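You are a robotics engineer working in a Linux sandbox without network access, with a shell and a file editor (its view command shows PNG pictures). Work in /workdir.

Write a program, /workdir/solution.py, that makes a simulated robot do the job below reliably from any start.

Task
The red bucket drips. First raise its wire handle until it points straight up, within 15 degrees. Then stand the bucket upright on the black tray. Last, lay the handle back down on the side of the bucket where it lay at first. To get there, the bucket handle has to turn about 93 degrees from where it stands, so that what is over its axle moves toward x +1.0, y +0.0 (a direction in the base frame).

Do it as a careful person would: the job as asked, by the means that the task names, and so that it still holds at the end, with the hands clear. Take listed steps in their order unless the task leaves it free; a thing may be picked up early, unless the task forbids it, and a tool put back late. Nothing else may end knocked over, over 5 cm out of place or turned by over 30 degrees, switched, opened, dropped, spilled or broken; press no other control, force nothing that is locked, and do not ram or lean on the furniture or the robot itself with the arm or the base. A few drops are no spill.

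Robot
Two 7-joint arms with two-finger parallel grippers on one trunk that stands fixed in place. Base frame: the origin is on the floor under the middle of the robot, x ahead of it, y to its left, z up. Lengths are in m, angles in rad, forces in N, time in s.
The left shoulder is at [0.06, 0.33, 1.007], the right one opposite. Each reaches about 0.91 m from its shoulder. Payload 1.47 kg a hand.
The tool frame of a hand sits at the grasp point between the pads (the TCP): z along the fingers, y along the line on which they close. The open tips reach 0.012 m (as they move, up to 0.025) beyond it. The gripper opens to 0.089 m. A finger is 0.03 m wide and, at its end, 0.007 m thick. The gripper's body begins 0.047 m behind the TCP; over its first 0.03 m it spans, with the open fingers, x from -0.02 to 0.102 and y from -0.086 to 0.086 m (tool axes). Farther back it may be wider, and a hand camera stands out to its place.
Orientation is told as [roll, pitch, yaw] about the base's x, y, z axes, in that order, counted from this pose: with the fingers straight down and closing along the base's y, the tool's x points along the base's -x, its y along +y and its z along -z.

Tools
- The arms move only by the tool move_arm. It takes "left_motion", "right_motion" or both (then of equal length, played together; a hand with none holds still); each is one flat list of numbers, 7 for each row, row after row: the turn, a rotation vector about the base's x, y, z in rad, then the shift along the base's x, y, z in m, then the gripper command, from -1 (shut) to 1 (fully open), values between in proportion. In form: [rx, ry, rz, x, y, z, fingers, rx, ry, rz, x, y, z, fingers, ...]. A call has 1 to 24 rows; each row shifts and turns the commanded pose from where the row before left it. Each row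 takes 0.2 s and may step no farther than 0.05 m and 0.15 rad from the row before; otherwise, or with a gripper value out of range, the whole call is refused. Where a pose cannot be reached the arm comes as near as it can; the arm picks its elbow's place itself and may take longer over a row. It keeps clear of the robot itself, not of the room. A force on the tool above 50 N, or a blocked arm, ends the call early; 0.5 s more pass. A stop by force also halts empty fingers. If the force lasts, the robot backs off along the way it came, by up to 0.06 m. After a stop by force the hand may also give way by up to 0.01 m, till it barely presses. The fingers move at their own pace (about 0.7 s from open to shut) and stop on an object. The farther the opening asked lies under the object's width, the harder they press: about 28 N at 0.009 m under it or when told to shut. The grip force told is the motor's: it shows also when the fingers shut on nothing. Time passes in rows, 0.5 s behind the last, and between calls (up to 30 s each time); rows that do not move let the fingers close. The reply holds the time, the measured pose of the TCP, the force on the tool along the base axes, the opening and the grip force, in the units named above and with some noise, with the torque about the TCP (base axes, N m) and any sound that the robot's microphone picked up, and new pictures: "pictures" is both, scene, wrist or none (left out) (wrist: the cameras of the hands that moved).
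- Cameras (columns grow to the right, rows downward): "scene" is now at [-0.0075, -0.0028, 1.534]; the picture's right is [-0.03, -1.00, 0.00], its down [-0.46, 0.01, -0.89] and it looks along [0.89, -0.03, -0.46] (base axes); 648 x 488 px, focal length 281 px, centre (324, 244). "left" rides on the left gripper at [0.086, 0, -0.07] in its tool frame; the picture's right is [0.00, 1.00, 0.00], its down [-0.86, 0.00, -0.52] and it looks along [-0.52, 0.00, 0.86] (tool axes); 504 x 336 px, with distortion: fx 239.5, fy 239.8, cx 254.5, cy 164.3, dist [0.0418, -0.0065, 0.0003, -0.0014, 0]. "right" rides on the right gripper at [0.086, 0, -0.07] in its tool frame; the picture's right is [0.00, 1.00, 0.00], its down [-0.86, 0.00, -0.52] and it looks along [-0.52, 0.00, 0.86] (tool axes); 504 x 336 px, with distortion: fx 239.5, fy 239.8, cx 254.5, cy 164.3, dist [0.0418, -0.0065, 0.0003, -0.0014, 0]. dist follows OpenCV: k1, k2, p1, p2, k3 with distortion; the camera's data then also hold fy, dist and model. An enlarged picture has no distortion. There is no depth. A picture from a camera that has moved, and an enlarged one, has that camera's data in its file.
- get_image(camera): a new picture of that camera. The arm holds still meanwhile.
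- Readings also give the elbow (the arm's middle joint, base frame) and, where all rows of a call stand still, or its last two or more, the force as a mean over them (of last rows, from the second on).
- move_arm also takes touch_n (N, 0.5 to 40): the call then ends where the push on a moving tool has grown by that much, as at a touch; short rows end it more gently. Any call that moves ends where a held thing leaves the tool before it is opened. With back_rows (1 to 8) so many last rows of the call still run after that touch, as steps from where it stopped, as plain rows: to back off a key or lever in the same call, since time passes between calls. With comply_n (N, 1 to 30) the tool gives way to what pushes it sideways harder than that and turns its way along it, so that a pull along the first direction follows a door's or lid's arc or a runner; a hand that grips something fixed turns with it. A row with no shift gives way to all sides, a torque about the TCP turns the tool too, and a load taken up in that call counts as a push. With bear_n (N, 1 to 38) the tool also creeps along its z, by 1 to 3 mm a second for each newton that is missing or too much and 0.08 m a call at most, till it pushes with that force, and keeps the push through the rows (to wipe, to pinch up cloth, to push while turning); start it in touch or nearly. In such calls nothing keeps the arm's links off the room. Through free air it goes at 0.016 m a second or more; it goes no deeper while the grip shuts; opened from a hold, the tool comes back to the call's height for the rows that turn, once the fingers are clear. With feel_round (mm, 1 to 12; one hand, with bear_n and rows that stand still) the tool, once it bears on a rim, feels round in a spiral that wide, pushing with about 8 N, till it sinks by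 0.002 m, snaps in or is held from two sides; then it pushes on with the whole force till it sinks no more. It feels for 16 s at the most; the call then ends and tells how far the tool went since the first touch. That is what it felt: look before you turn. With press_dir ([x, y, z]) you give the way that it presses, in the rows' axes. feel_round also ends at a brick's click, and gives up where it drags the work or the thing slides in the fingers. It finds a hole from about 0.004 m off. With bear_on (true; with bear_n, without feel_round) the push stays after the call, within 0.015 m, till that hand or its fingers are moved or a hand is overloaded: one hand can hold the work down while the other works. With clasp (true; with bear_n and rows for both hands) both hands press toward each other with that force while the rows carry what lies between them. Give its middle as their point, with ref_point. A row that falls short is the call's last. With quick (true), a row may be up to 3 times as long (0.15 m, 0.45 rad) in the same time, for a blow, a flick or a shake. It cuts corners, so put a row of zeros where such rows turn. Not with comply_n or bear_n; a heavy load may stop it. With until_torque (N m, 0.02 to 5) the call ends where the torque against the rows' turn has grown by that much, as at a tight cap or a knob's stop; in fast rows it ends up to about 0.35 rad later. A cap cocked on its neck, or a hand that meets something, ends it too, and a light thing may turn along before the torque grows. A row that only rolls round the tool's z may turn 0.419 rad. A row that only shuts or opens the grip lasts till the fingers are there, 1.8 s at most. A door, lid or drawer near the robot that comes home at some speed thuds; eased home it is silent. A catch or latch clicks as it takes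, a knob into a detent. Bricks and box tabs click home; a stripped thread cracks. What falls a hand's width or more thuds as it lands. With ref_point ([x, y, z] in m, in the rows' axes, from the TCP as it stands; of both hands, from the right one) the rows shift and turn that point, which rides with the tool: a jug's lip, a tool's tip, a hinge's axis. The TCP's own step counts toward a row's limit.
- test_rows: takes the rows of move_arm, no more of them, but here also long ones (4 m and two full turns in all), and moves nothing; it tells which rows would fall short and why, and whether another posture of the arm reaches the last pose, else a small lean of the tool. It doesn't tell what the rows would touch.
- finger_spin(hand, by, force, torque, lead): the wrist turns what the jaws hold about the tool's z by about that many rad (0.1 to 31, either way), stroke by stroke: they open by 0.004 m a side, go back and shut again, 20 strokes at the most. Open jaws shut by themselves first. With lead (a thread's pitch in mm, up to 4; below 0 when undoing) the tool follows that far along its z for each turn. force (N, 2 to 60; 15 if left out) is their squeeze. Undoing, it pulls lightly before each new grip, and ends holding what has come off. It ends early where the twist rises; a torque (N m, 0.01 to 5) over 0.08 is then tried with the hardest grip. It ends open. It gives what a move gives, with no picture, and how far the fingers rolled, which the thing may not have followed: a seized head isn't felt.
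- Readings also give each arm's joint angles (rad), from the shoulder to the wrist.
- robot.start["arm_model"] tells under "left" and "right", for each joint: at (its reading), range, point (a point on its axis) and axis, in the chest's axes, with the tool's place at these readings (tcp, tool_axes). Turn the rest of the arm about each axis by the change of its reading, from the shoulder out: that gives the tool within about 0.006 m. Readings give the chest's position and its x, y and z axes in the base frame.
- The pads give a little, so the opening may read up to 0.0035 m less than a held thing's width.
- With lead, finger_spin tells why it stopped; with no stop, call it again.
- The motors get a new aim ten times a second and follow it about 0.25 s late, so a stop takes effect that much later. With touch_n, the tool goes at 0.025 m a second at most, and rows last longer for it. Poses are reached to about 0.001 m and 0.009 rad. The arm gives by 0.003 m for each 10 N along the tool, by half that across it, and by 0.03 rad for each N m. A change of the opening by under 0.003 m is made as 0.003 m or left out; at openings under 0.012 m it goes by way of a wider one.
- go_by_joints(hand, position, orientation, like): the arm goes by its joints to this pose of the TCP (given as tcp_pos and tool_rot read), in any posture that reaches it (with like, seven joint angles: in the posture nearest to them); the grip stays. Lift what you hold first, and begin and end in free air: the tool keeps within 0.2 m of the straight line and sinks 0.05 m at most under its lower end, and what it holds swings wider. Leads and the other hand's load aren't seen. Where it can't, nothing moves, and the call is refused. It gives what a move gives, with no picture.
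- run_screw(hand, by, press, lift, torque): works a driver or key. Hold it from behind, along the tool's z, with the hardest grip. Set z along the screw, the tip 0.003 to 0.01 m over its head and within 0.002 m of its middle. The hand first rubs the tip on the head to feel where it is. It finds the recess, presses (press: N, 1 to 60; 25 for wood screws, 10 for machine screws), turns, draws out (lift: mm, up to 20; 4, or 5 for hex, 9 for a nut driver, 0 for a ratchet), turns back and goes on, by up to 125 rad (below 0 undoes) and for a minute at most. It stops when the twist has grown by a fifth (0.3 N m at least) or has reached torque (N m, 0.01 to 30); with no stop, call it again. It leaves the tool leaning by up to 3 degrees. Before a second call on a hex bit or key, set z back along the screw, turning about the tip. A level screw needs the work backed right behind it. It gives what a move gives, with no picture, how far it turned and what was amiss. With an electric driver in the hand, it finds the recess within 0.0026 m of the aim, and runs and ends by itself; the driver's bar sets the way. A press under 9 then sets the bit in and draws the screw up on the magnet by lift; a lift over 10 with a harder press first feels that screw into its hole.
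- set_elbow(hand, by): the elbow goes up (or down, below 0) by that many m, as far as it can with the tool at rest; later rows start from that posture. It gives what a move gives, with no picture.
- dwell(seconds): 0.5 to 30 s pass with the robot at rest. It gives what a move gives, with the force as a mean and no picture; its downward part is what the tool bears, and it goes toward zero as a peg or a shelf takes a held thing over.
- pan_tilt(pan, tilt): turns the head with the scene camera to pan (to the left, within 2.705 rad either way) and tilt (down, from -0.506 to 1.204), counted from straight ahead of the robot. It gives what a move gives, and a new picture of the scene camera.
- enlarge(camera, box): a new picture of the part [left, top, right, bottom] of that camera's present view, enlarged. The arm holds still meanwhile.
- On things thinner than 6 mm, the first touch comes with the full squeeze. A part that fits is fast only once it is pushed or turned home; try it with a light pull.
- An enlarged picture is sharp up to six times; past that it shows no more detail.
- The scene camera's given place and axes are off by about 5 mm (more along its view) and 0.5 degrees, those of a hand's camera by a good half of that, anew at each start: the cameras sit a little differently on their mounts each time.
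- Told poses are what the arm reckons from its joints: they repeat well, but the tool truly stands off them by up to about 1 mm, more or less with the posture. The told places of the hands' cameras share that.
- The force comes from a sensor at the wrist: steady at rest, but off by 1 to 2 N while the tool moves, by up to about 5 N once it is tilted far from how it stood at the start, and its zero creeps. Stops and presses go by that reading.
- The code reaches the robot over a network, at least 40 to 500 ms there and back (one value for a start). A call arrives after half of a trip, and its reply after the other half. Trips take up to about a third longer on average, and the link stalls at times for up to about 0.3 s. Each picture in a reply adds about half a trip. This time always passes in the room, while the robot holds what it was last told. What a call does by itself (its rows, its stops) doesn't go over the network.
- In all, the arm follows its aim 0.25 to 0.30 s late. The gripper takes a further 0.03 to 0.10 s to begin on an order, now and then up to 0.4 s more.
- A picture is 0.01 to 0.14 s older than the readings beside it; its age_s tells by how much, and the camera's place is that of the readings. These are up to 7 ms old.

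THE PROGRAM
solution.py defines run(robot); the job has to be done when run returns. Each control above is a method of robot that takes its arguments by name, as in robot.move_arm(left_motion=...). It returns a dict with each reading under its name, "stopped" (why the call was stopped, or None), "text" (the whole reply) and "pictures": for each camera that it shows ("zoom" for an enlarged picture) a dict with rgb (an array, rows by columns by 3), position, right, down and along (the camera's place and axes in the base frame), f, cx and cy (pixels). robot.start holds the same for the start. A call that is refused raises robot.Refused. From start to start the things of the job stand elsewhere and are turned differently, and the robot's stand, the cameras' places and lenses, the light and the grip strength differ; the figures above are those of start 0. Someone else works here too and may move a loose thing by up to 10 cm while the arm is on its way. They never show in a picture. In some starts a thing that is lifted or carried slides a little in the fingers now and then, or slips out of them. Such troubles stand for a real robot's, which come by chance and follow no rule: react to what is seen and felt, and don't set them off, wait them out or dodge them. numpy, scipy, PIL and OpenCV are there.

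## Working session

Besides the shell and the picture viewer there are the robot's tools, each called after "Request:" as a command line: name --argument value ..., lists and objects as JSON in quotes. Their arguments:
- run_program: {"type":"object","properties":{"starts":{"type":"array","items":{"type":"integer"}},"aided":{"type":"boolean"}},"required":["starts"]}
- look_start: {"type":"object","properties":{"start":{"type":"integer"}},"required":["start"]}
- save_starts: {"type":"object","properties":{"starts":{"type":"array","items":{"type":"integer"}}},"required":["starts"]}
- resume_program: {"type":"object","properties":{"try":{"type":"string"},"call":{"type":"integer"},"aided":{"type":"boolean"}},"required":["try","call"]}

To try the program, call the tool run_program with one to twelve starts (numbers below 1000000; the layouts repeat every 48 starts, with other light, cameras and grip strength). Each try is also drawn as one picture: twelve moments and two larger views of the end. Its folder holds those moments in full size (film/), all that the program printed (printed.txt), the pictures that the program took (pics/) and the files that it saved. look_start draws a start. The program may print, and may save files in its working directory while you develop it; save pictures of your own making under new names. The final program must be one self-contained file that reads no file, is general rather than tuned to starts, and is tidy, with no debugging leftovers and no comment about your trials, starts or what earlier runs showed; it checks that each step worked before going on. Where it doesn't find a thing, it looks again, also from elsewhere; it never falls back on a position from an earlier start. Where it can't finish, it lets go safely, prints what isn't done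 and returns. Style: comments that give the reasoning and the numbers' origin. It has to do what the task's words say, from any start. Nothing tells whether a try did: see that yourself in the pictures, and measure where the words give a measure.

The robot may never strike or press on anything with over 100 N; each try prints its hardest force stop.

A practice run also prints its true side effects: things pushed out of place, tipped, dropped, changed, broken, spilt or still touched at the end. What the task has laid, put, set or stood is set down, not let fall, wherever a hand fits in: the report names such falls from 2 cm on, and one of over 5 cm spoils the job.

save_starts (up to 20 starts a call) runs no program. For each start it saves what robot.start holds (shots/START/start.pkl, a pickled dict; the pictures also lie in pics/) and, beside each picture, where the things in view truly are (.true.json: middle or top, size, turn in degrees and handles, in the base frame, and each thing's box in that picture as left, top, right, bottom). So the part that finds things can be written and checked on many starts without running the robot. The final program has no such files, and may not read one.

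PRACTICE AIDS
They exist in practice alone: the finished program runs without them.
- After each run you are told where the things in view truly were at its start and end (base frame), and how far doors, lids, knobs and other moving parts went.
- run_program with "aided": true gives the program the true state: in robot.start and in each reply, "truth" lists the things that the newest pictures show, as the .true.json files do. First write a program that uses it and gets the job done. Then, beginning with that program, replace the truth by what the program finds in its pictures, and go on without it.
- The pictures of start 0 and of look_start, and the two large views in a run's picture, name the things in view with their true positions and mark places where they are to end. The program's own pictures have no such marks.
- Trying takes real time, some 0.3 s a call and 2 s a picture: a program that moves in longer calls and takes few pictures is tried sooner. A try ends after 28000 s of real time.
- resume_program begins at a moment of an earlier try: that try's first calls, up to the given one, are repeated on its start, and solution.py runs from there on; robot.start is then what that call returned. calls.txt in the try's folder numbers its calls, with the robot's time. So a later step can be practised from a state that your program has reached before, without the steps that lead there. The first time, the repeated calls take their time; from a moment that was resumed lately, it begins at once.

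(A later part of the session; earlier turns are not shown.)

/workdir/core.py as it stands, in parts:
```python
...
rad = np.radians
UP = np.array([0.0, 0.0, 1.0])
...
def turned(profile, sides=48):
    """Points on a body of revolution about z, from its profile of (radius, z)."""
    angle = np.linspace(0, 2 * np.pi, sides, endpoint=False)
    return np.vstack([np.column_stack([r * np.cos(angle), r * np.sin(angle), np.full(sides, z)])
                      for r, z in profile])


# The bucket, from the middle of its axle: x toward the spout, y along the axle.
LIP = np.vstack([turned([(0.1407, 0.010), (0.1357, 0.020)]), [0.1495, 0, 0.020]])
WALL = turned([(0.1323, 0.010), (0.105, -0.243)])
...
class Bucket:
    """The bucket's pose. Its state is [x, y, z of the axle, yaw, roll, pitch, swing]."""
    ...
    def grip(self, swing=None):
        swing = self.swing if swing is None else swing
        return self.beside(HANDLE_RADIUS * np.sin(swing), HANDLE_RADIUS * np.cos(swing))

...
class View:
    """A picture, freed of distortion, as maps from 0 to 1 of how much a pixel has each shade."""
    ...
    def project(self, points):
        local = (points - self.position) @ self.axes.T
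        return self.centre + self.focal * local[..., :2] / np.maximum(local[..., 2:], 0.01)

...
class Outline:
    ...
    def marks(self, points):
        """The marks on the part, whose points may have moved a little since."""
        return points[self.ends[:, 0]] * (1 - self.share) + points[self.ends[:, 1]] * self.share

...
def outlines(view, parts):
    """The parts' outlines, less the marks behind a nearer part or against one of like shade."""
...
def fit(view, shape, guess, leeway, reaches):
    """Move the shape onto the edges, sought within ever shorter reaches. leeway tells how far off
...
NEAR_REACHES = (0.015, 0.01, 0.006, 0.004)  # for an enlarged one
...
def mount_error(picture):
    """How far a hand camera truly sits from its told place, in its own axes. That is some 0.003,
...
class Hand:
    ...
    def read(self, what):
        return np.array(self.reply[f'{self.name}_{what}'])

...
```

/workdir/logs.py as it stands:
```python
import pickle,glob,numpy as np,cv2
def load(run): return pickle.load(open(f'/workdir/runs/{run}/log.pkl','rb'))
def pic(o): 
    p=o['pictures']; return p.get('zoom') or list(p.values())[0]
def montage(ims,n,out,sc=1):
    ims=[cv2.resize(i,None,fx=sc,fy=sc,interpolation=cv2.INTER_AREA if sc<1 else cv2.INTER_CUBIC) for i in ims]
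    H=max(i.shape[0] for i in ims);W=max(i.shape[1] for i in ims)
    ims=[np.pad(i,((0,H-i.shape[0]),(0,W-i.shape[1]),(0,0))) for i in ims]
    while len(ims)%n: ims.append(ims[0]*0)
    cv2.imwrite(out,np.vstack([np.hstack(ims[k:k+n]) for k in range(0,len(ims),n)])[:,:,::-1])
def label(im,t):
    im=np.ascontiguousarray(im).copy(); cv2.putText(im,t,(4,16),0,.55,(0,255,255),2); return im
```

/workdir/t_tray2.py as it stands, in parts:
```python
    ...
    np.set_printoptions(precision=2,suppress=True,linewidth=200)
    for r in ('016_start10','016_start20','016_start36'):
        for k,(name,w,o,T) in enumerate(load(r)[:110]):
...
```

```bash
cd /workdir && for k in "raise_handle/straighten" "carry/look" "carry/straighten" "lay_handle/look" "survey/find_bucket bucket"; do echo "== $k"; grep -h "$k" runs/017_*/trace.txt | grep fit# | sed 's/.*_shape \[.*\] m /m /' | cut -c1-170; done; grep -h dome runs/017_*/trace.txt; python3 - <<'E'
from logs import *
for r in ('017_start116','017_start122'):
    last=None
    for k,(n,w,o,T) in enumerate(load(r)):
        b=T.get('counter bin'); 
        if b and b!=last: print(r,k,w,b); last=b
E
```

```text
== raise_handle/straighten
m [0.96, 0.92, 0.0] err [ 2.6 -1.1 -0.7  0.2  0.5  0.   0.6] griperr [ 1.1 -2.3 -0.9] true swing 6.4
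m [0.87, 0.78, 0.0] err [ 3.9 -0.4 -1.   0.4  0.1  0.3  1. ] griperr [ 2.2 -1.3 -1.2] true swing 6.3
m [0.96, 0.85, 0.0] err [ 4.3  0.  -1.2  0.2  0.7 -0.2  0.4] griperr [ 2.6 -1.9 -1.4] true swing 6.5
m [0.96, 0.88, 0.0] err [ 2.5 -1.2 -1.9  0.7  0.7  0.4  0.6] griperr [ 2.  -3.2 -2. ] true swing 6.8
m [0.95, 0.72, 0.0] err [ 3.5  0.8 -1.   0.4  0.6 -0.1  0.5] griperr [ 2.1 -0.9 -1.2] true swing 6.5
m [0.91, 0.82, 0.0] err [ 2.9 -1.6 -1.4  0.2  0.3 -0.3  0.3] griperr [ 1.6 -2.4 -1.5] true swing 7.1
== carry/look
m [0.61, 0.97, 0.0] err [ 3.4 -0.1  0.1  1.1  0.5  0.2  2.6] griperr [-2.6 -1.5 -0.1] true swing 0.9
m [0.77, 0.97, 0.0] err [ 2.  -0.3  1.1  0.4  1.  -0.5  1.5] griperr [-3.  -2.9  1. ] true swing 0.9
m [0.71, 0.95, 0.0] err [ 2.2  0.5  0.7 -2.2 -0.1  0.3  1.7] griperr [-1.3  0.1  0.6] true swing 0.2
m [0.84, 1.0, 0.0] err [ 3.7  0.5  0.2 -1.4 -0.2  0.3  1.6] griperr [0.6 0.3 0.1] true swing 0.1
m [0.7, 0.92, 0.0] err [ 2.7  0.1  1.5 -0.6  0.1  0.   0.9] griperr [ 0.6 -0.1  1.4] true swing 0.5
m [0.78, 1.0, 0.0] err [ 3.4  0.4  1.  -0.8  0.2  0.1  0.8] griperr [1.7 0.  0.9] true swing 0.3
m [0.7, 0.92, 0.0] err [ 3.5 -1.   1.3  1.7 -0.  -0.   1.7] griperr [-1.  -1.1  1.2] true swing 0.8
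m [0.83, 0.97, 0.0] err [ 5.1 -1.   1.4  0.6  0.1  0.   1.6] griperr [ 1.1 -1.4  1.3] true swing 0.4
m [0.63, 0.95, 0.0] err [ 4.5 -0.1  0.6  4.1  0.2  0.5  2.6] griperr [-0.8 -1.2  0.3] true swing 1.3
m [0.7, 0.97, 0.0] err [ 4.3  0.8 -0.1  2.5  0.3  0.5  2.5] griperr [-0.7 -0.4 -0.3] true swing 1.2
m [0.64, 1.0, 0.0] err [ 1.3 -1.1  2.7  2.9 -0.1 -0.2  1. ] griperr [-1.6 -1.2  2.6] true swing 1.1
m [0.82, 0.97, 0.0] err [ 2.6 -0.8  2.2  1.7  0.1  0.1  0.3] griperr [ 2.  -1.1  2.2] true swing 0.8
== carry/straighten
m [0.87, 0.93, 0.0] err [7.4 1.6 0.9 0.6 0.7 0.5 4.5] griperr [-2.6 -0.1  0.9] true swing -1.9 foot [2.7 2.4] tilt 0
m [0.8, 1.0, 0.0] err [ 4.1  0.6  1.  -2.5 -0.4  0.1  2. ] griperr [-0.7  0.8  1. ] true swing 0.1 foot [-2.   0.1] tilt 0
m [0.84, 1.0, 0.0] err [ 5.1  1.1  1.4 -0.6  0.3 -0.3  1.9] griperr [-0.5  0.3  1.7] true swing -2.7 foot [-17.4  28.3] tilt 1
m [0.81, 0.9, 0.0] err [ 6.7 -0.3  1.1  1.5  0.1  0.2  2.5] griperr [ 0.8 -0.6  1.1] true swing -1.3 foot [ 10.4 -32.1] tilt 0
m [0.81, 1.0, 0.0] err [5.5 0.7 0.9 2.7 0.5 0.4 2.2] griperr [ 0.8 -1.1  0.7] true swing 1.2 foot [-2.1  9.2] tilt 0
m [0.97, 0.93, 0.0] err [3.9 0.4 2.3 1.3 0.1 0.  1.1] griperr [1.1 0.2 2.3] true swing 0.1 foot [  1. -15.] tilt 0
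== lay_handle/look
m [0.89, 0.96, 0.0] err [-0.2 -0.3 -0.4  0.8  0.6 -0.5 -0.1] griperr [-1.2 -1.7 -0.4] true swing -2.5 foot [2.6 3.3] tilt 0
m [0.99, 0.8, 0.77] err [ 0.4  1.1 -2.   0.3  1.   0.  -0.1] griperr [ 0.6 -0.6 -1.7] true swing 65.4 foot [2.6 3.3] tilt 0
m [0.58, 0.91, 0.0] err [ 0.8 -5.3  3.4  2.4  0.6 -0.2  1.7] griperr [-3.9 -7.9  3.3] true swing -0.5 foot [-2.  -0.9] tilt 0
m [0.99, 0.78, 0.58] err [ 2.1  1.   3.1 -0.1 -0.8  1.6  2.9] griperr [0.8 1.4 0.4] true swing 62.0 foot [27.2  0.2] tilt 3
m [0.85, 0.94, 0.0] err [-1.3 -1.3  3.6 -2.  -0.2 -1.4 -0.5] griperr [-3.8 -0.9  3.7] true swing 0.9 foot [-27.4  28.5] tilt 3
m [0.99, 0.84, 0.77] err [ 0.8  0.6 -0.1  0.1  0.6 -0.8 -0.6] griperr [ 0.5 -0.4 -0.6] true swing 66.4 foot [-27.   26.3] tilt 3
m [0.84, 0.87, 0.0] err [ 1.8  0.1  0.5 -0.6  0.4 -1.1 -0.6] griperr [ 0.7 -1.   0.5] true swing -1.1 foot [ 10.4 -32.1] tilt 0
m [0.99, 0.83, 0.74] err [ 1.4  1.1 -0.4  0.   0.4 -0.4 -0.8] griperr [1.7 0.6 0.4] true swing 67.7 foot [ 10.3 -31.1] tilt 0
m [0.88, 0.98, 0.0] err [-0.9  1.3  0.3  0.2  0.4 -1.3 -1.9] griperr [0.5 0.3 0.3] true swing -0.4 foot [-2.1  9.2] tilt 0
m [0.99, 0.79, 0.88] err [ 0.7  1.6 -0.1  0.1  0.4 -0.2 -0.4] griperr [0.9 1.  0.3] true swing 67.1 foot [-3.1  9.5] tilt 0
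m [0.82, 0.98, 0.0] err [ 1.3 -1.1  2.8  0.8  0.4 -0.6  0.9] griperr [-2.5 -2.   2.7] true swing 0.2 foot [  1. -15.] tilt 0
m [0.97, 0.86, 0.8] err [ 0.8  0.9  1.8  0.   0.5 -0.2  0.2] griperr [0.3 0.4 0.7] true swing 66.1 foot [  1. -15.] tilt 0
== survey/find_bucket bucket
m [0.97, 0.92, 0.97] err [12.9 -0.4  3.5 -0.  -0.5  0.   0.1] griperr [12.9 -0.4  3.4] true swing 93.0
m [0.97, 0.87, 0.96] err [13.3 -0.5  3.8  0.8 -0.6  0.4  1.3] griperr [11.   0.8  3.8] true swing 0.9
m [0.82, 0.79, 0.97] err [ 9.6 -1.3  2.2  2.9 -0.4 -0.4 -0.7] griperr [10.5  0.2  2.1] true swing -2.5 foot [2.6 3.3] tilt 0
m [0.99, 0.78, 0.97] err [12.2  0.   1.9  0.3 -0.5  0.2  0. ] griperr [12.2 -0.8  2.3] true swing 93.0 foot [3.5 4.5] tilt 0
m [0.97, 0.97, 0.94] err [ 0.7  1.4  2.3 -0.8  0.3  0.2  0. ] griperr [0.2 3.5 2.6] true swing 93.0
m [0.95, 0.84, 0.92] err [ 1.3  2.3  2.2 -3.5  0.1  0.5  1.2] griperr [-0.5  1.6  2.2] true swing 0.2
m [0.49, 0.79, 0.97] err [ -1.6   1.    6.9 -16.6  -0.2  -0.1   0.7] griperr [-3.6  1.4  6.9] true swing -0.5 foot [-2.  -0.9] tilt 0
m [0.73, 0.93, 0.96] err [-2.6 -1.2  4.3  2.   0.2  0.1  0.9] griperr [-4.6 -2.2  4.3] true swing -0.5 foot [-2.  -0.9] tilt 0
m [0.97, 0.9, 0.96] err [-1.5  0.8  7.4 -0.2  0.1 -0.  -0. ] griperr [-1.6  1.3  7.3] true swing 93.0 foot [25.1 -0.9] tilt 3
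m [0.97, 0.92, 0.93] err [  7.1 -10.    6.9  -0.7  -0.2  -0.3   0.1] griperr [ 7.2 -8.2  6. ] true swing 93.0
m [0.97, 0.92, 0.92] err [ 8.1 -9.7  6.9 -1.2 -0.3 -0.2  0.8] griperr [ 5.7 -8.8  6.9] true swing 0.5
m [0.82, 0.82, 0.95] err [  6.5 -10.3   7.4  -6.7  -0.9  -1.3  -0.6] griperr [ 4.6 -8.1  7.4] true swing 0.9 foot [-27.4  28.5] tilt 3
m [0.99, 0.92, 0.96] err [  7.9 -10.5   7.7   0.2  -0.3  -0.8  -0.2] griperr [  7.9 -11.1   6.3] true swing 93.0 foot [-27.2  26.3] tilt 3
m [0.97, 0.92, 0.92] err [16.3  2.2 -1.7 -0.1 -0.  -0.2  0.1] griperr [16.4  2.3 -2.5] true swing 93.0
m [0.97, 0.87, 0.93] err [16.5  2.  -1.8  1.1 -0.  -0.2  0.7] griperr [14.4  2.  -1.9] true swing 0.8
m [0.97, 0.85, 0.96] err [11.3 -0.1 -0.2 -1.2 -0.  -1.  -1.1] griperr [11.8 -0.2 -0.3] true swing -1.1 foot [ 10.4 -32.1] tilt 0
m [0.99, 0.92, 0.96] err [12.6  1.5  1.1  0.3 -0.5 -0.3 -0.2] griperr [12.6  0.6  0.7] true swing 93.0 foot [ 12.6 -32. ] tilt 1
m [0.97, 0.89, 0.93] err [ 9.2  0.3  0.9  0.1 -0.3  0.1  0.1] griperr [ 9.2 -0.   1. ] true swing 93.0
m [0.97, 0.9, 0.93] err [10.2  0.6  1.2  4.2 -0.4  0.6  1.9] griperr [7.1 1.2 1.1] true swing 1.3
m [0.61, 0.72, 0.96] err [ 4.4 -0.3 -0.8 12.7 -0.2 -0.4 -3.1] griperr [11.   2.3 -1.1] true swing -0.4 foot [-2.1  9.2] tilt 0
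m [0.85, 0.84, 0.99] err [ 2.4  4.4 -1.   2.2 -0.3 -1.1 -2.7] griperr [ 6.4  5.4 -1.1] true swing -0.4 foot [-2.1  9.2] tilt 0
m [0.99, 0.89, 0.94] err [ 5.9 -0.  -0.2  0.5 -0.7  0.1 -0. ] griperr [ 5.9 -1.4  0.1] true swing 93.0 foot [-2.7 10.5] tilt 0
m [0.99, 0.9, 0.92] err [ 4.2 -0.4  6.6  0.  -0.1 -0.5  0.1] griperr [ 4.2 -0.5  5.3] true swing 93.0
m [0.97, 0.9, 0.93] err [ 4.7 -0.4  6.9  3.  -0.1 -0.3  1. ] griperr [ 1.5 -0.3  6.8] true swing 1.1
m [0.92, 0.95, 0.95] err [ 1.3 -0.8  7.4  3.   0.1 -0.4  0.1] griperr [-0.  -1.   7.4] true swing 0.2 foot [  1. -15.] tilt 0
m [0.99, 0.92, 0.96] err [ 0.8 -1.   7.6 -0.2  0.1 -0.3  0.1] griperr [ 0.8 -0.6  6.6] true swing 93.0 foot [  1. -15.] tilt 0
   fit#15 survey/find_dome dome_shape [ 764.5  292.8 1182.5] m [0.91]
   fit#15 survey/find_dome dome_shape [ 854.7  294.3 1185.3] m [0.86]
   fit#15 survey/find_dome dome_shape [ 866.7  282.6 1186.3] m [0.81]
   fit#15 survey/find_dome dome_shape [ 914.2  344.2 1182.6] m [0.89]
   fit#15 survey/find_dome dome_shape [ 855.   342.5 1182. ] m [0.91]
   fit#15 survey/find_dome dome_shape [ 907.1  244.7 1187.6] m [0.8]
017_start116 44 carry {'name': 'counter bin', 'centre': [0.86, 0.295, 1.117], 'size': [0.2, 0.2, 0.338], 'yaw': -90.0, 'tilt': 0, 'foot_top_z': [0.948, 1.286]}
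017_start116 51 carry {'name': 'counter bin', 'centre': [0.864, 0.295, 1.117], 'size': [0.2, 0.2, 0.338], 'yaw': -90.0, 'tilt': 0, 'foot_top_z': [0.948, 1.286]}
017_start116 57 carry {'name': 'counter bin', 'centre': [0.871, 0.296, 1.117], 'size': [0.2, 0.2, 0.338], 'yaw': -92.0, 'tilt': 0, 'foot_top_z': [0.948, 1.286]}
017_start116 62 carry/set_down {'name': 'counter bin', 'centre': [0.872, 0.296, 1.117], 'size': [0.2, 0.2, 0.338], 'yaw': -92.0, 'tilt': 0, 'foot_top_z': [0.948, 1.286]}
017_start116 74 carry/straighten {'name': 'counter bin', 'centre': [0.873, 0.296, 1.117], 'size': [0.2, 0.2, 0.338], 'yaw': -92.0, 'tilt': 0, 'foot_top_z': [0.948, 1.286]}
017_start122 44 carry {'name': 'counter bin', 'centre': [0.91, 0.345, 1.117], 'size': [0.2, 0.2, 0.338], 'yaw': -90.0, 'tilt': 0, 'foot_top_z': [0.948, 1.286]}
017_start122 57 carry {'name': 'counter bin', 'centre': [0.912, 0.346, 1.117], 'size': [0.2, 0.2, 0.338], 'yaw': -91.0, 'tilt': 0, 'foot_top_z': [0.948, 1.286]}
017_start122 63 carry/set_down {'name': 'counter bin', 'centre': [0.912, 0.347, 1.117], 'size': [0.2, 0.2, 0.338], 'yaw': -91.0, 'tilt': 0, 'foot_top_z': [0.948, 1.286]}
```

```bash
cd /workdir && cat > ov.py <<'E'
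from logs import *
from core import *
import core
def true_state(T):
    h,b=T['bucket handle'],T['bucket']; C=np.array(h['pivot']); c=np.array(b['centre'])
    up=C-c; up/=np.linalg.norm(up)
    if b['tilt']==0: up=UP
    return np.r_[C,rad(b['yaw']+90),-up[1],up[0],rad(h['now'])]
def und(p):
    rgb=p['rgb']
    if p.get('dist') is None: return rgb
    K=np.array([[p['f'],0,p['cx']],[0,p['fy'],p['cy']],[0,0,1]]); return cv2.undistort(rgb,K,np.array(p['dist'],float))
def over(p,off,st,shape=bucket_shape,sc=2):
    v=View(p,off); im=cv2.resize(und(p),None,fx=sc,fy=sc,interpolation=cv2.INTER_CUBIC); parts=shape(st)
    for line,(pts,sh,_) in zip(outlines(v,parts),parts):
        for q in v.project(line.marks(pts)):
            if np.all(abs(q)<3000): cv2.circle(im,tuple(np.round(((q+.5)*sc-.5)*16).astype(int)),28,(0,255,0),-1,cv2.LINE_AA,4)
    return im
if __name__=='__main__':
    ims=[]
    for r in('017_start106','017_start122'):
        Lg=load(r); off={n:mount_error(Lg[0][2]['pictures'][n]) for n in('left','right')}
        for k,(name,w,o,T) in enumerate(Lg):
            if name=='get_image' and w in('carry/straighten/look','raise_handle/straighten/look'):
                (n,p),=o['pictures'].items(); ims.append(label(over(p,off[n],true_state(T)),r+w))
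    montage(ims,2,'v/m1.png')
E
python3 ov.py
```

```text
(no output)
```

View /workdir/v/m1.png

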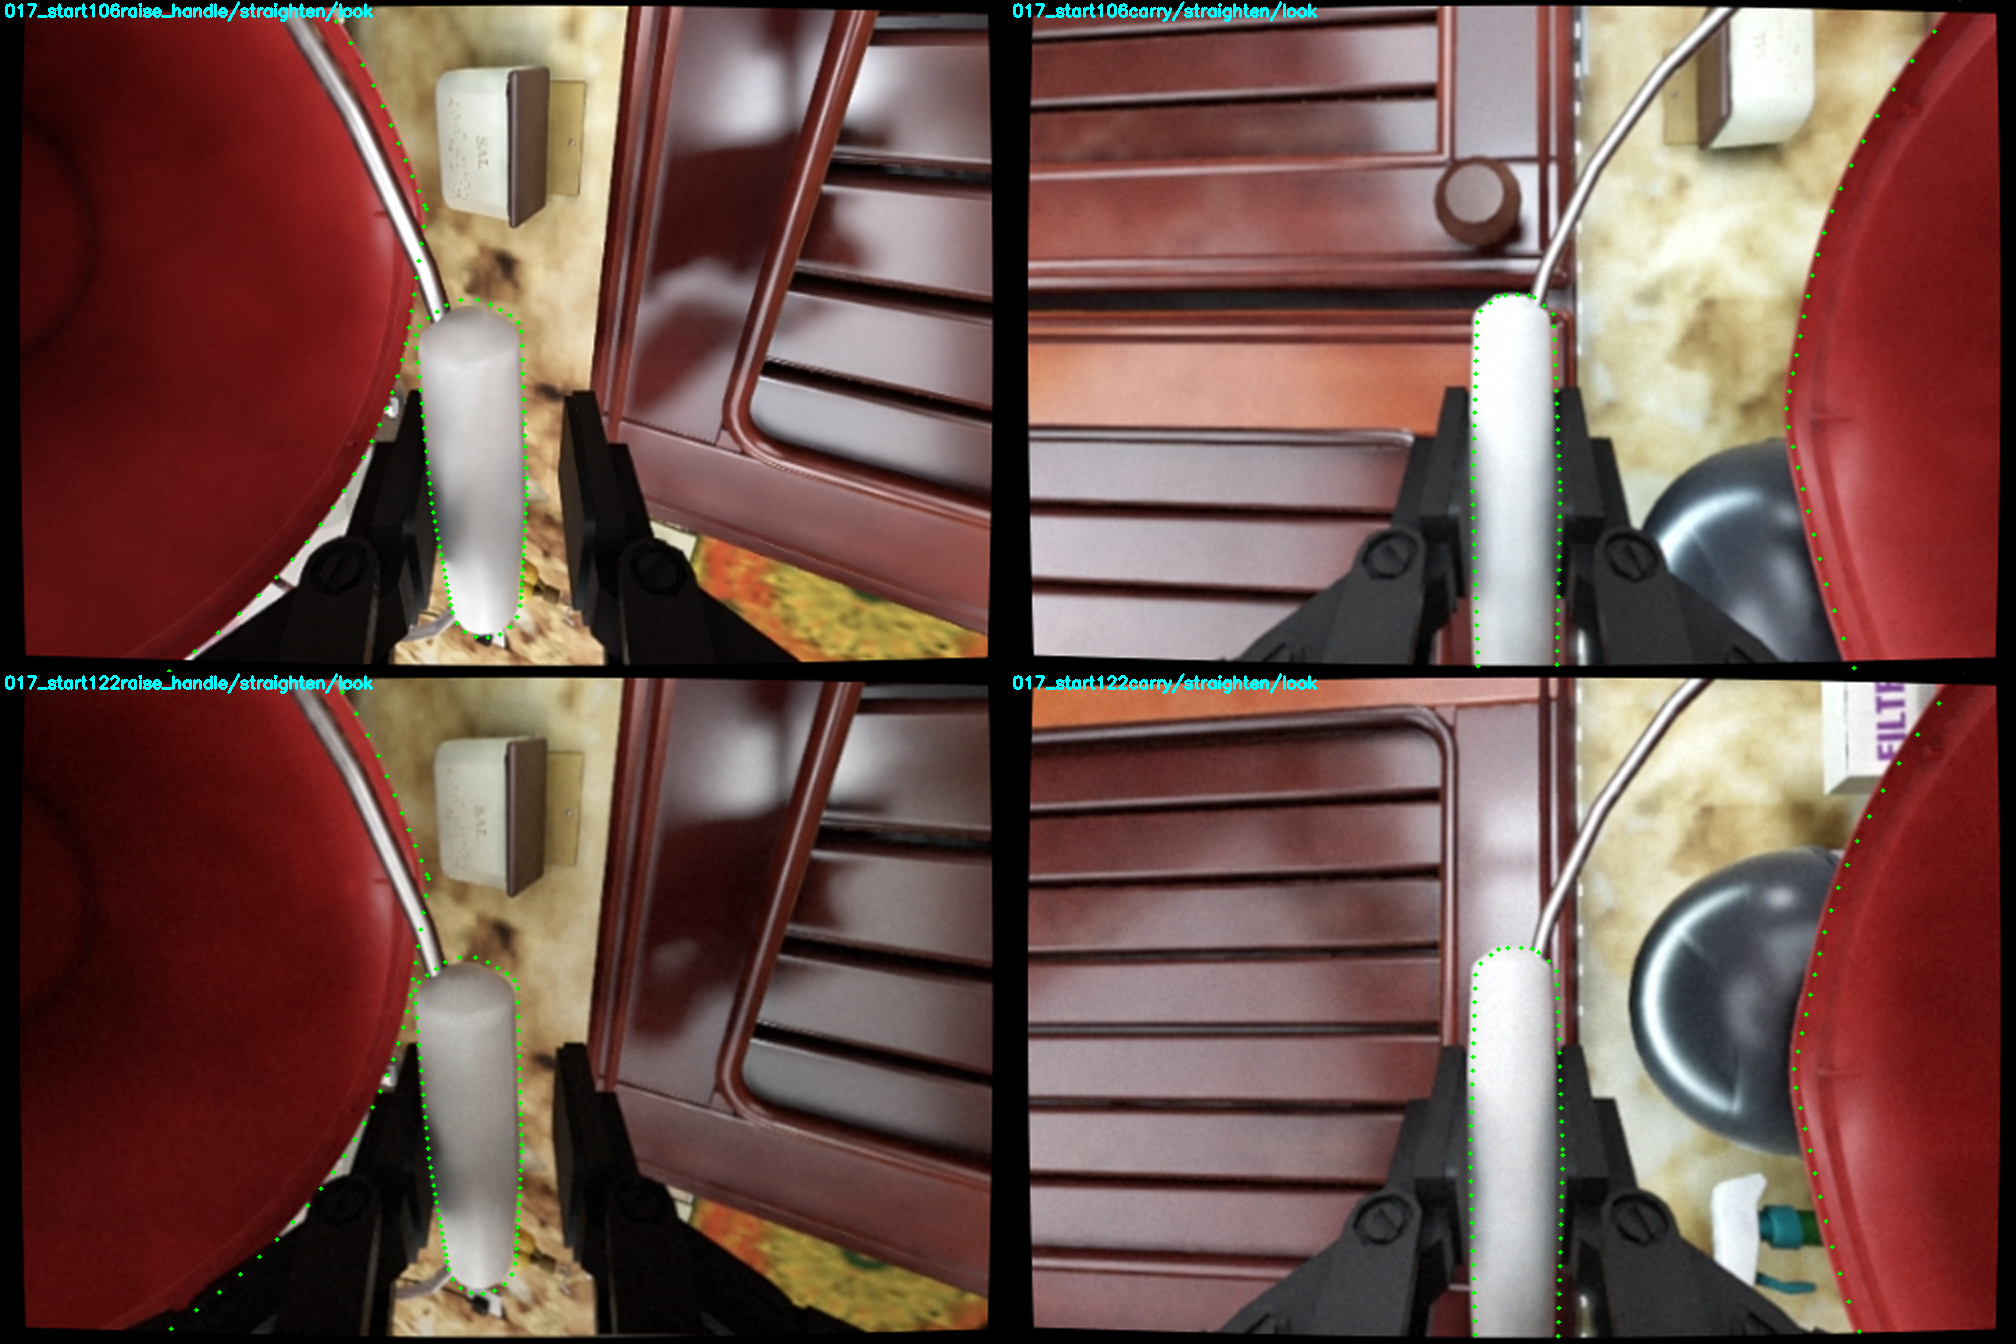

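```bash
cd /workdir && cat > cal.py <<'E'
from ov import *
import glob,sys
from multiprocessing import Pool
np.set_printoptions(precision=1,suppress=True,linewidth=200)
D=[]
for r in sorted(glob.glob('runs/01[6-9]_*'))+sorted(glob.glob('runs/02*')):
    Lg=load(r[5:])
    if not Lg[-1][3]: continue
    off={n:mount_error(Lg[0][2]['pictures'][n]) for n in('left','right')}
    for k,(name,w,o,T) in enumerate(Lg[:110]):
        if name=='get_image' and w.endswith('look'):
            (n,p),=o['pictures'].items(); t=true_state(T)
            D.append((w[:-5]+('' if t[6]<.3 else '66' if t[6]<1.4 else '93'),View(p,off[n]),t))
def ev(par):
    rt,zt,rb,sx,sw,sz=par
    core.LIP=np.vstack([turned([(rb,0.010),(rt,zt)]),[sx,sw,sz],[sx,-sw+1e-4,sz]])
    E={}; rng=np.random.default_rng(0)
    for w,v,t in D:
        g=t+rng.normal(size=7)*[.003,.003,.002,.03,.005,.005,.02 if t[6]<1.4 else 0]
        st,m=fit(v,bucket_shape,g,[0.01,0.01,0.006,0.05,0.015,0.015,0.01 if t[6]>1.4 else .05],(0.025,*NEAR_REACHES,0.003))
        a,b=Bucket(st),Bucket(t)
        E.setdefault(w,[]).append(np.r_[(st-t)[:3]*1000,np.degrees(a.swing-a.plumb-b.swing+b.plumb),(a.grip()-b.grip())[[0,2]]*1000])
    return par,E
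if __name__=='__main__':
    P=[(.1357,.020,.1407,.1495,0,.020),(.1375,.020,.1407,.1495,0,.020),(.1357,.021,.1407,.1495,0,.021),(.1357,.020,.1407,.1495,.012,.020),(.1375,.020,.1407,.150,.012,.020),(.1365,.0205,.1407,.150,.01,.021)]
    for par,E in Pool().imap(ev,P):
        print(par)
        for w,e in sorted(E.items()): print(f'   {w:26s}',len(e),np.mean(e,0),np.std(e,0))
E
time OMP_NUM_THREADS=1 python3 cal.py
```

```text
(0.1357, 0.02, 0.1407, 0.1495, 0, 0.02)
   carry                      23 [ 1.4 -0.5  1.3  0.7 -0.5  1.3] [2.1 1.2 0.8 0.8 1.5 0.8]
   carry/straighten           6 [2.6 0.  1.3 0.8 0.5 1.4] [1.  0.5 0.5 0.5 1.  0.5]
   lay_handle                 8 [ 1.1 -0.4  1.6  1.1 -1.7  1.6] [1.4 1.1 1.  0.5 1.6 1. ]
   lay_handle66               8 [0.7 0.4 0.5 0.1 0.6 0.3] [0.3 0.6 1.2 0.3 0.3 0.9]
   raise_handle/straighten    6 [ 3.1 -0.6 -1.2  0.5  1.9 -1.3] [0.9 0.9 0.4 0.3 0.5 0.3]
   raise_handle66             9 [ 1.3 -0.9 -1.   0.1  1.3 -1.1] [0.6 0.9 0.7 0.2 0.5 0.2]
   raise_handle93             18 [ 0.7  0.1 -0.4 -0.1  0.7 -0.1] [0.8 1.9 0.8 0.2 0.8 0.4]
(0.1375, 0.02, 0.1407, 0.1495, 0, 0.02)
   carry                      23 [ 0.   0.   1.2  0.3 -0.8  1.2] [2.  1.1 0.8 0.8 1.4 0.8]
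   carry/straighten           6 [1.5 0.8 1.3 0.5 0.2 1.3] [0.9 0.6 0.5 0.4 1.1 0.5]
   lay_handle                 8 [ 1.8 -1.1  1.4  1.2 -1.2  1.4] [1.2 1.3 0.7 0.3 1.5 0.7]
   lay_handle66               8 [ 0.7  0.4  0.1 -0.1  0.7  0.3] [0.3 0.6 1.2 0.3 0.3 0.9]
   raise_handle/straighten    6 [ 1.5 -0.2 -1.4 -0.1  1.8 -1.4] [0.8 1.  0.4 0.3 0.5 0.4]
   raise_handle66             9 [ 1.3 -0.9 -1.3 -0.1  1.4 -1.2] [0.6 0.8 0.7 0.2 0.5 0.2]
   raise_handle93             18 [ 0.9 -0.  -0.7 -0.2  0.9 -0.1] [0.8 1.9 0.8 0.2 0.8 0.4]
(0.1357, 0.021, 0.1407, 0.1495, 0, 0.021)
   carry                      23 [-0.3 -0.3  1.2  0.2 -0.8  1.2] [2.1 1.  0.8 0.8 1.4 0.8]
   carry/straighten           6 [1.2 0.3 1.3 0.4 0.2 1.3] [1.1 0.6 0.5 0.5 1.  0.5]
   lay_handle                 8 [ 1.  -0.7  1.3  0.8 -1.1  1.3] [1.2 1.1 0.8 0.3 1.2 0.8]
   lay_handle66               8 [ 0.6  0.2 -0.3 -0.2  0.8  0.2] [0.3 0.5 1.2 0.3 0.3 0.9]
   raise_handle/straighten    6 [ 1.9 -0.1 -1.3  0.1  1.7 -1.3] [0.9 0.9 0.4 0.3 0.5 0.3]
   raise_handle66             9 [ 1.1 -0.6 -1.7 -0.2  1.4 -1.2] [0.7 0.8 0.7 0.2 0.6 0.2]
   raise_handle93             18 [ 1.2 -0.4 -1.1 -0.4  1.2 -0.1] [0.8 1.9 0.8 0.2 0.8 0.4]
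(0.1357, 0.02, 0.1407, 0.1495, 0.012, 0.02)
   carry                      23 [ 1.  -0.8  1.3  0.6 -0.5  1.3] [2.1 1.3 0.8 0.8 1.6 0.8]
   carry/straighten           6 [ 2.  -0.2  1.3  0.6  0.6  1.4] [1.1 0.7 0.5 0.4 1.1 0.5]
   lay_handle                 8 [ 0.9 -0.3  1.4  0.8 -1.2  1.4] [1.3 1.  0.9 0.4 1.  0.9]
   lay_handle66               8 [0.7 0.4 0.4 0.  0.6 0.3] [0.3 0.6 1.2 0.3 0.3 0.9]
   raise_handle/straighten    6 [ 2.5 -0.7 -1.3  0.2  1.9 -1.4] [0.8 1.  0.4 0.3 0.5 0.4]
   raise_handle66             9 [ 1.3 -0.9 -1.1  0.   1.3 -1.1] [0.6 0.9 0.7 0.2 0.5 0.2]
   raise_handle93             18 [ 0.7  0.1 -0.4 -0.1  0.7 -0.1] [0.8 1.9 0.8 0.2 0.8 0.4]
(0.1375, 0.02, 0.1407, 0.15, 0.012, 0.02)
   carry                      23 [-0.3 -0.4  1.2  0.2 -0.8  1.2] [2.  1.2 0.8 0.8 1.4 0.8]
   carry/straighten           6 [0.9 0.5 1.3 0.2 0.3 1.3] [1.  0.6 0.5 0.4 1.  0.5]
   lay_handle                 8 [ 1.6 -1.   1.2  1.  -1.   1.2] [1.2 1.4 0.6 0.4 1.6 0.6]
   lay_handle66               8 [ 0.6  0.3  0.  -0.1  0.7  0.3] [0.3 0.6 1.2 0.3 0.3 0.9]
   raise_handle/straighten    6 [ 1.1 -0.3 -1.5 -0.3  1.9 -1.4] [0.9 1.1 0.5 0.3 0.5 0.4]
   raise_handle66             9 [ 1.2 -0.9 -1.4 -0.1  1.4 -1.2] [0.7 0.9 0.7 0.2 0.6 0.2]
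   raise_handle93             18 [ 0.9 -0.  -0.7 -0.2  0.9 -0.1] [0.8 1.9 0.8 0.2 0.8 0.4]
(0.1365, 0.0205, 0.1407, 0.15, 0.01, 0.021)
   carry                      23 [-0.4 -0.6  1.2  0.1 -0.8  1.2] [2.  1.3 0.8 0.8 1.5 0.8]
   carry/straighten           6 [0.7 0.1 1.3 0.2 0.2 1.3] [1.  0.7 0.5 0.4 1.  0.5]
   lay_handle                 8 [ 1.1 -0.9  1.2  0.8 -1.   1.3] [1.2 1.3 0.6 0.4 1.4 0.6]
   lay_handle66               8 [ 0.6  0.2 -0.2 -0.2  0.8  0.2] [0.3 0.5 1.2 0.3 0.3 0.9]
   raise_handle/straighten    6 [ 1.4 -0.3 -1.4 -0.2  1.9 -1.4] [0.9 1.1 0.5 0.3 0.5 0.4]
   raise_handle66             9 [ 1.1 -0.6 -1.6 -0.2  1.4 -1.2] [0.7 0.8 0.7 0.2 0.6 0.2]
   raise_handle93             18 [ 1.  -0.2 -0.9 -0.3  1.  -0.1] [0.8 1.9 0.8 0.2 0.8 0.4]
real	0m4.724s
user	0m6.916s
sys	0m0.343s
```

```bash
cd /workdir && python3 - <<'E'
s=open('core.py').read()
def rep(a,b):
    global s
    assert s.count(a)==1,(s.count(a),a)
    s=s.replace(a,b)
rep("LIP = np.vstack([turned([(0.1407, 0.010), (0.1357, 0.020)]), [0.1495, 0, 0.020]])","LIP = np.vstack([turned([(0.1407, 0.010), (0.1365, 0.0205)]), [0.15, -0.01, 0.021], [0.15, 0.01, 0.021]])")
open('core.py','w').write(s)
E
cat > m2.py <<'E'
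from ov import *
ims=[]
for r in('017_start113','017_start127','016_start10','017_start116','017_start106'):
    for k,(name,w,o,T) in enumerate(load(r)):
        if name=='enlarge' and w=='survey/find_bucket/find_body' and k>60 and abs(T['bucket handle']['now'])<20:
            p=pic(o); t=true_state(T); v=View(p); c=v.project(Bucket(t).grip()).astype(int)
            x0,y0=max(c[0]-110,0),max(c[1]-50,0)
            w_=(v.shades['white']*255).astype(np.uint8)[...,None].repeat(3,2)
            ims.append(label(np.vstack([p['rgb'][y0:y0+120,x0:x0+220],w_[y0:y0+120,x0:x0+220]]),r[4:]+f' {k}'))
montage(ims,4,'v/m1.png',2)
E
python3 m2.py
```

```text
(no output)
```

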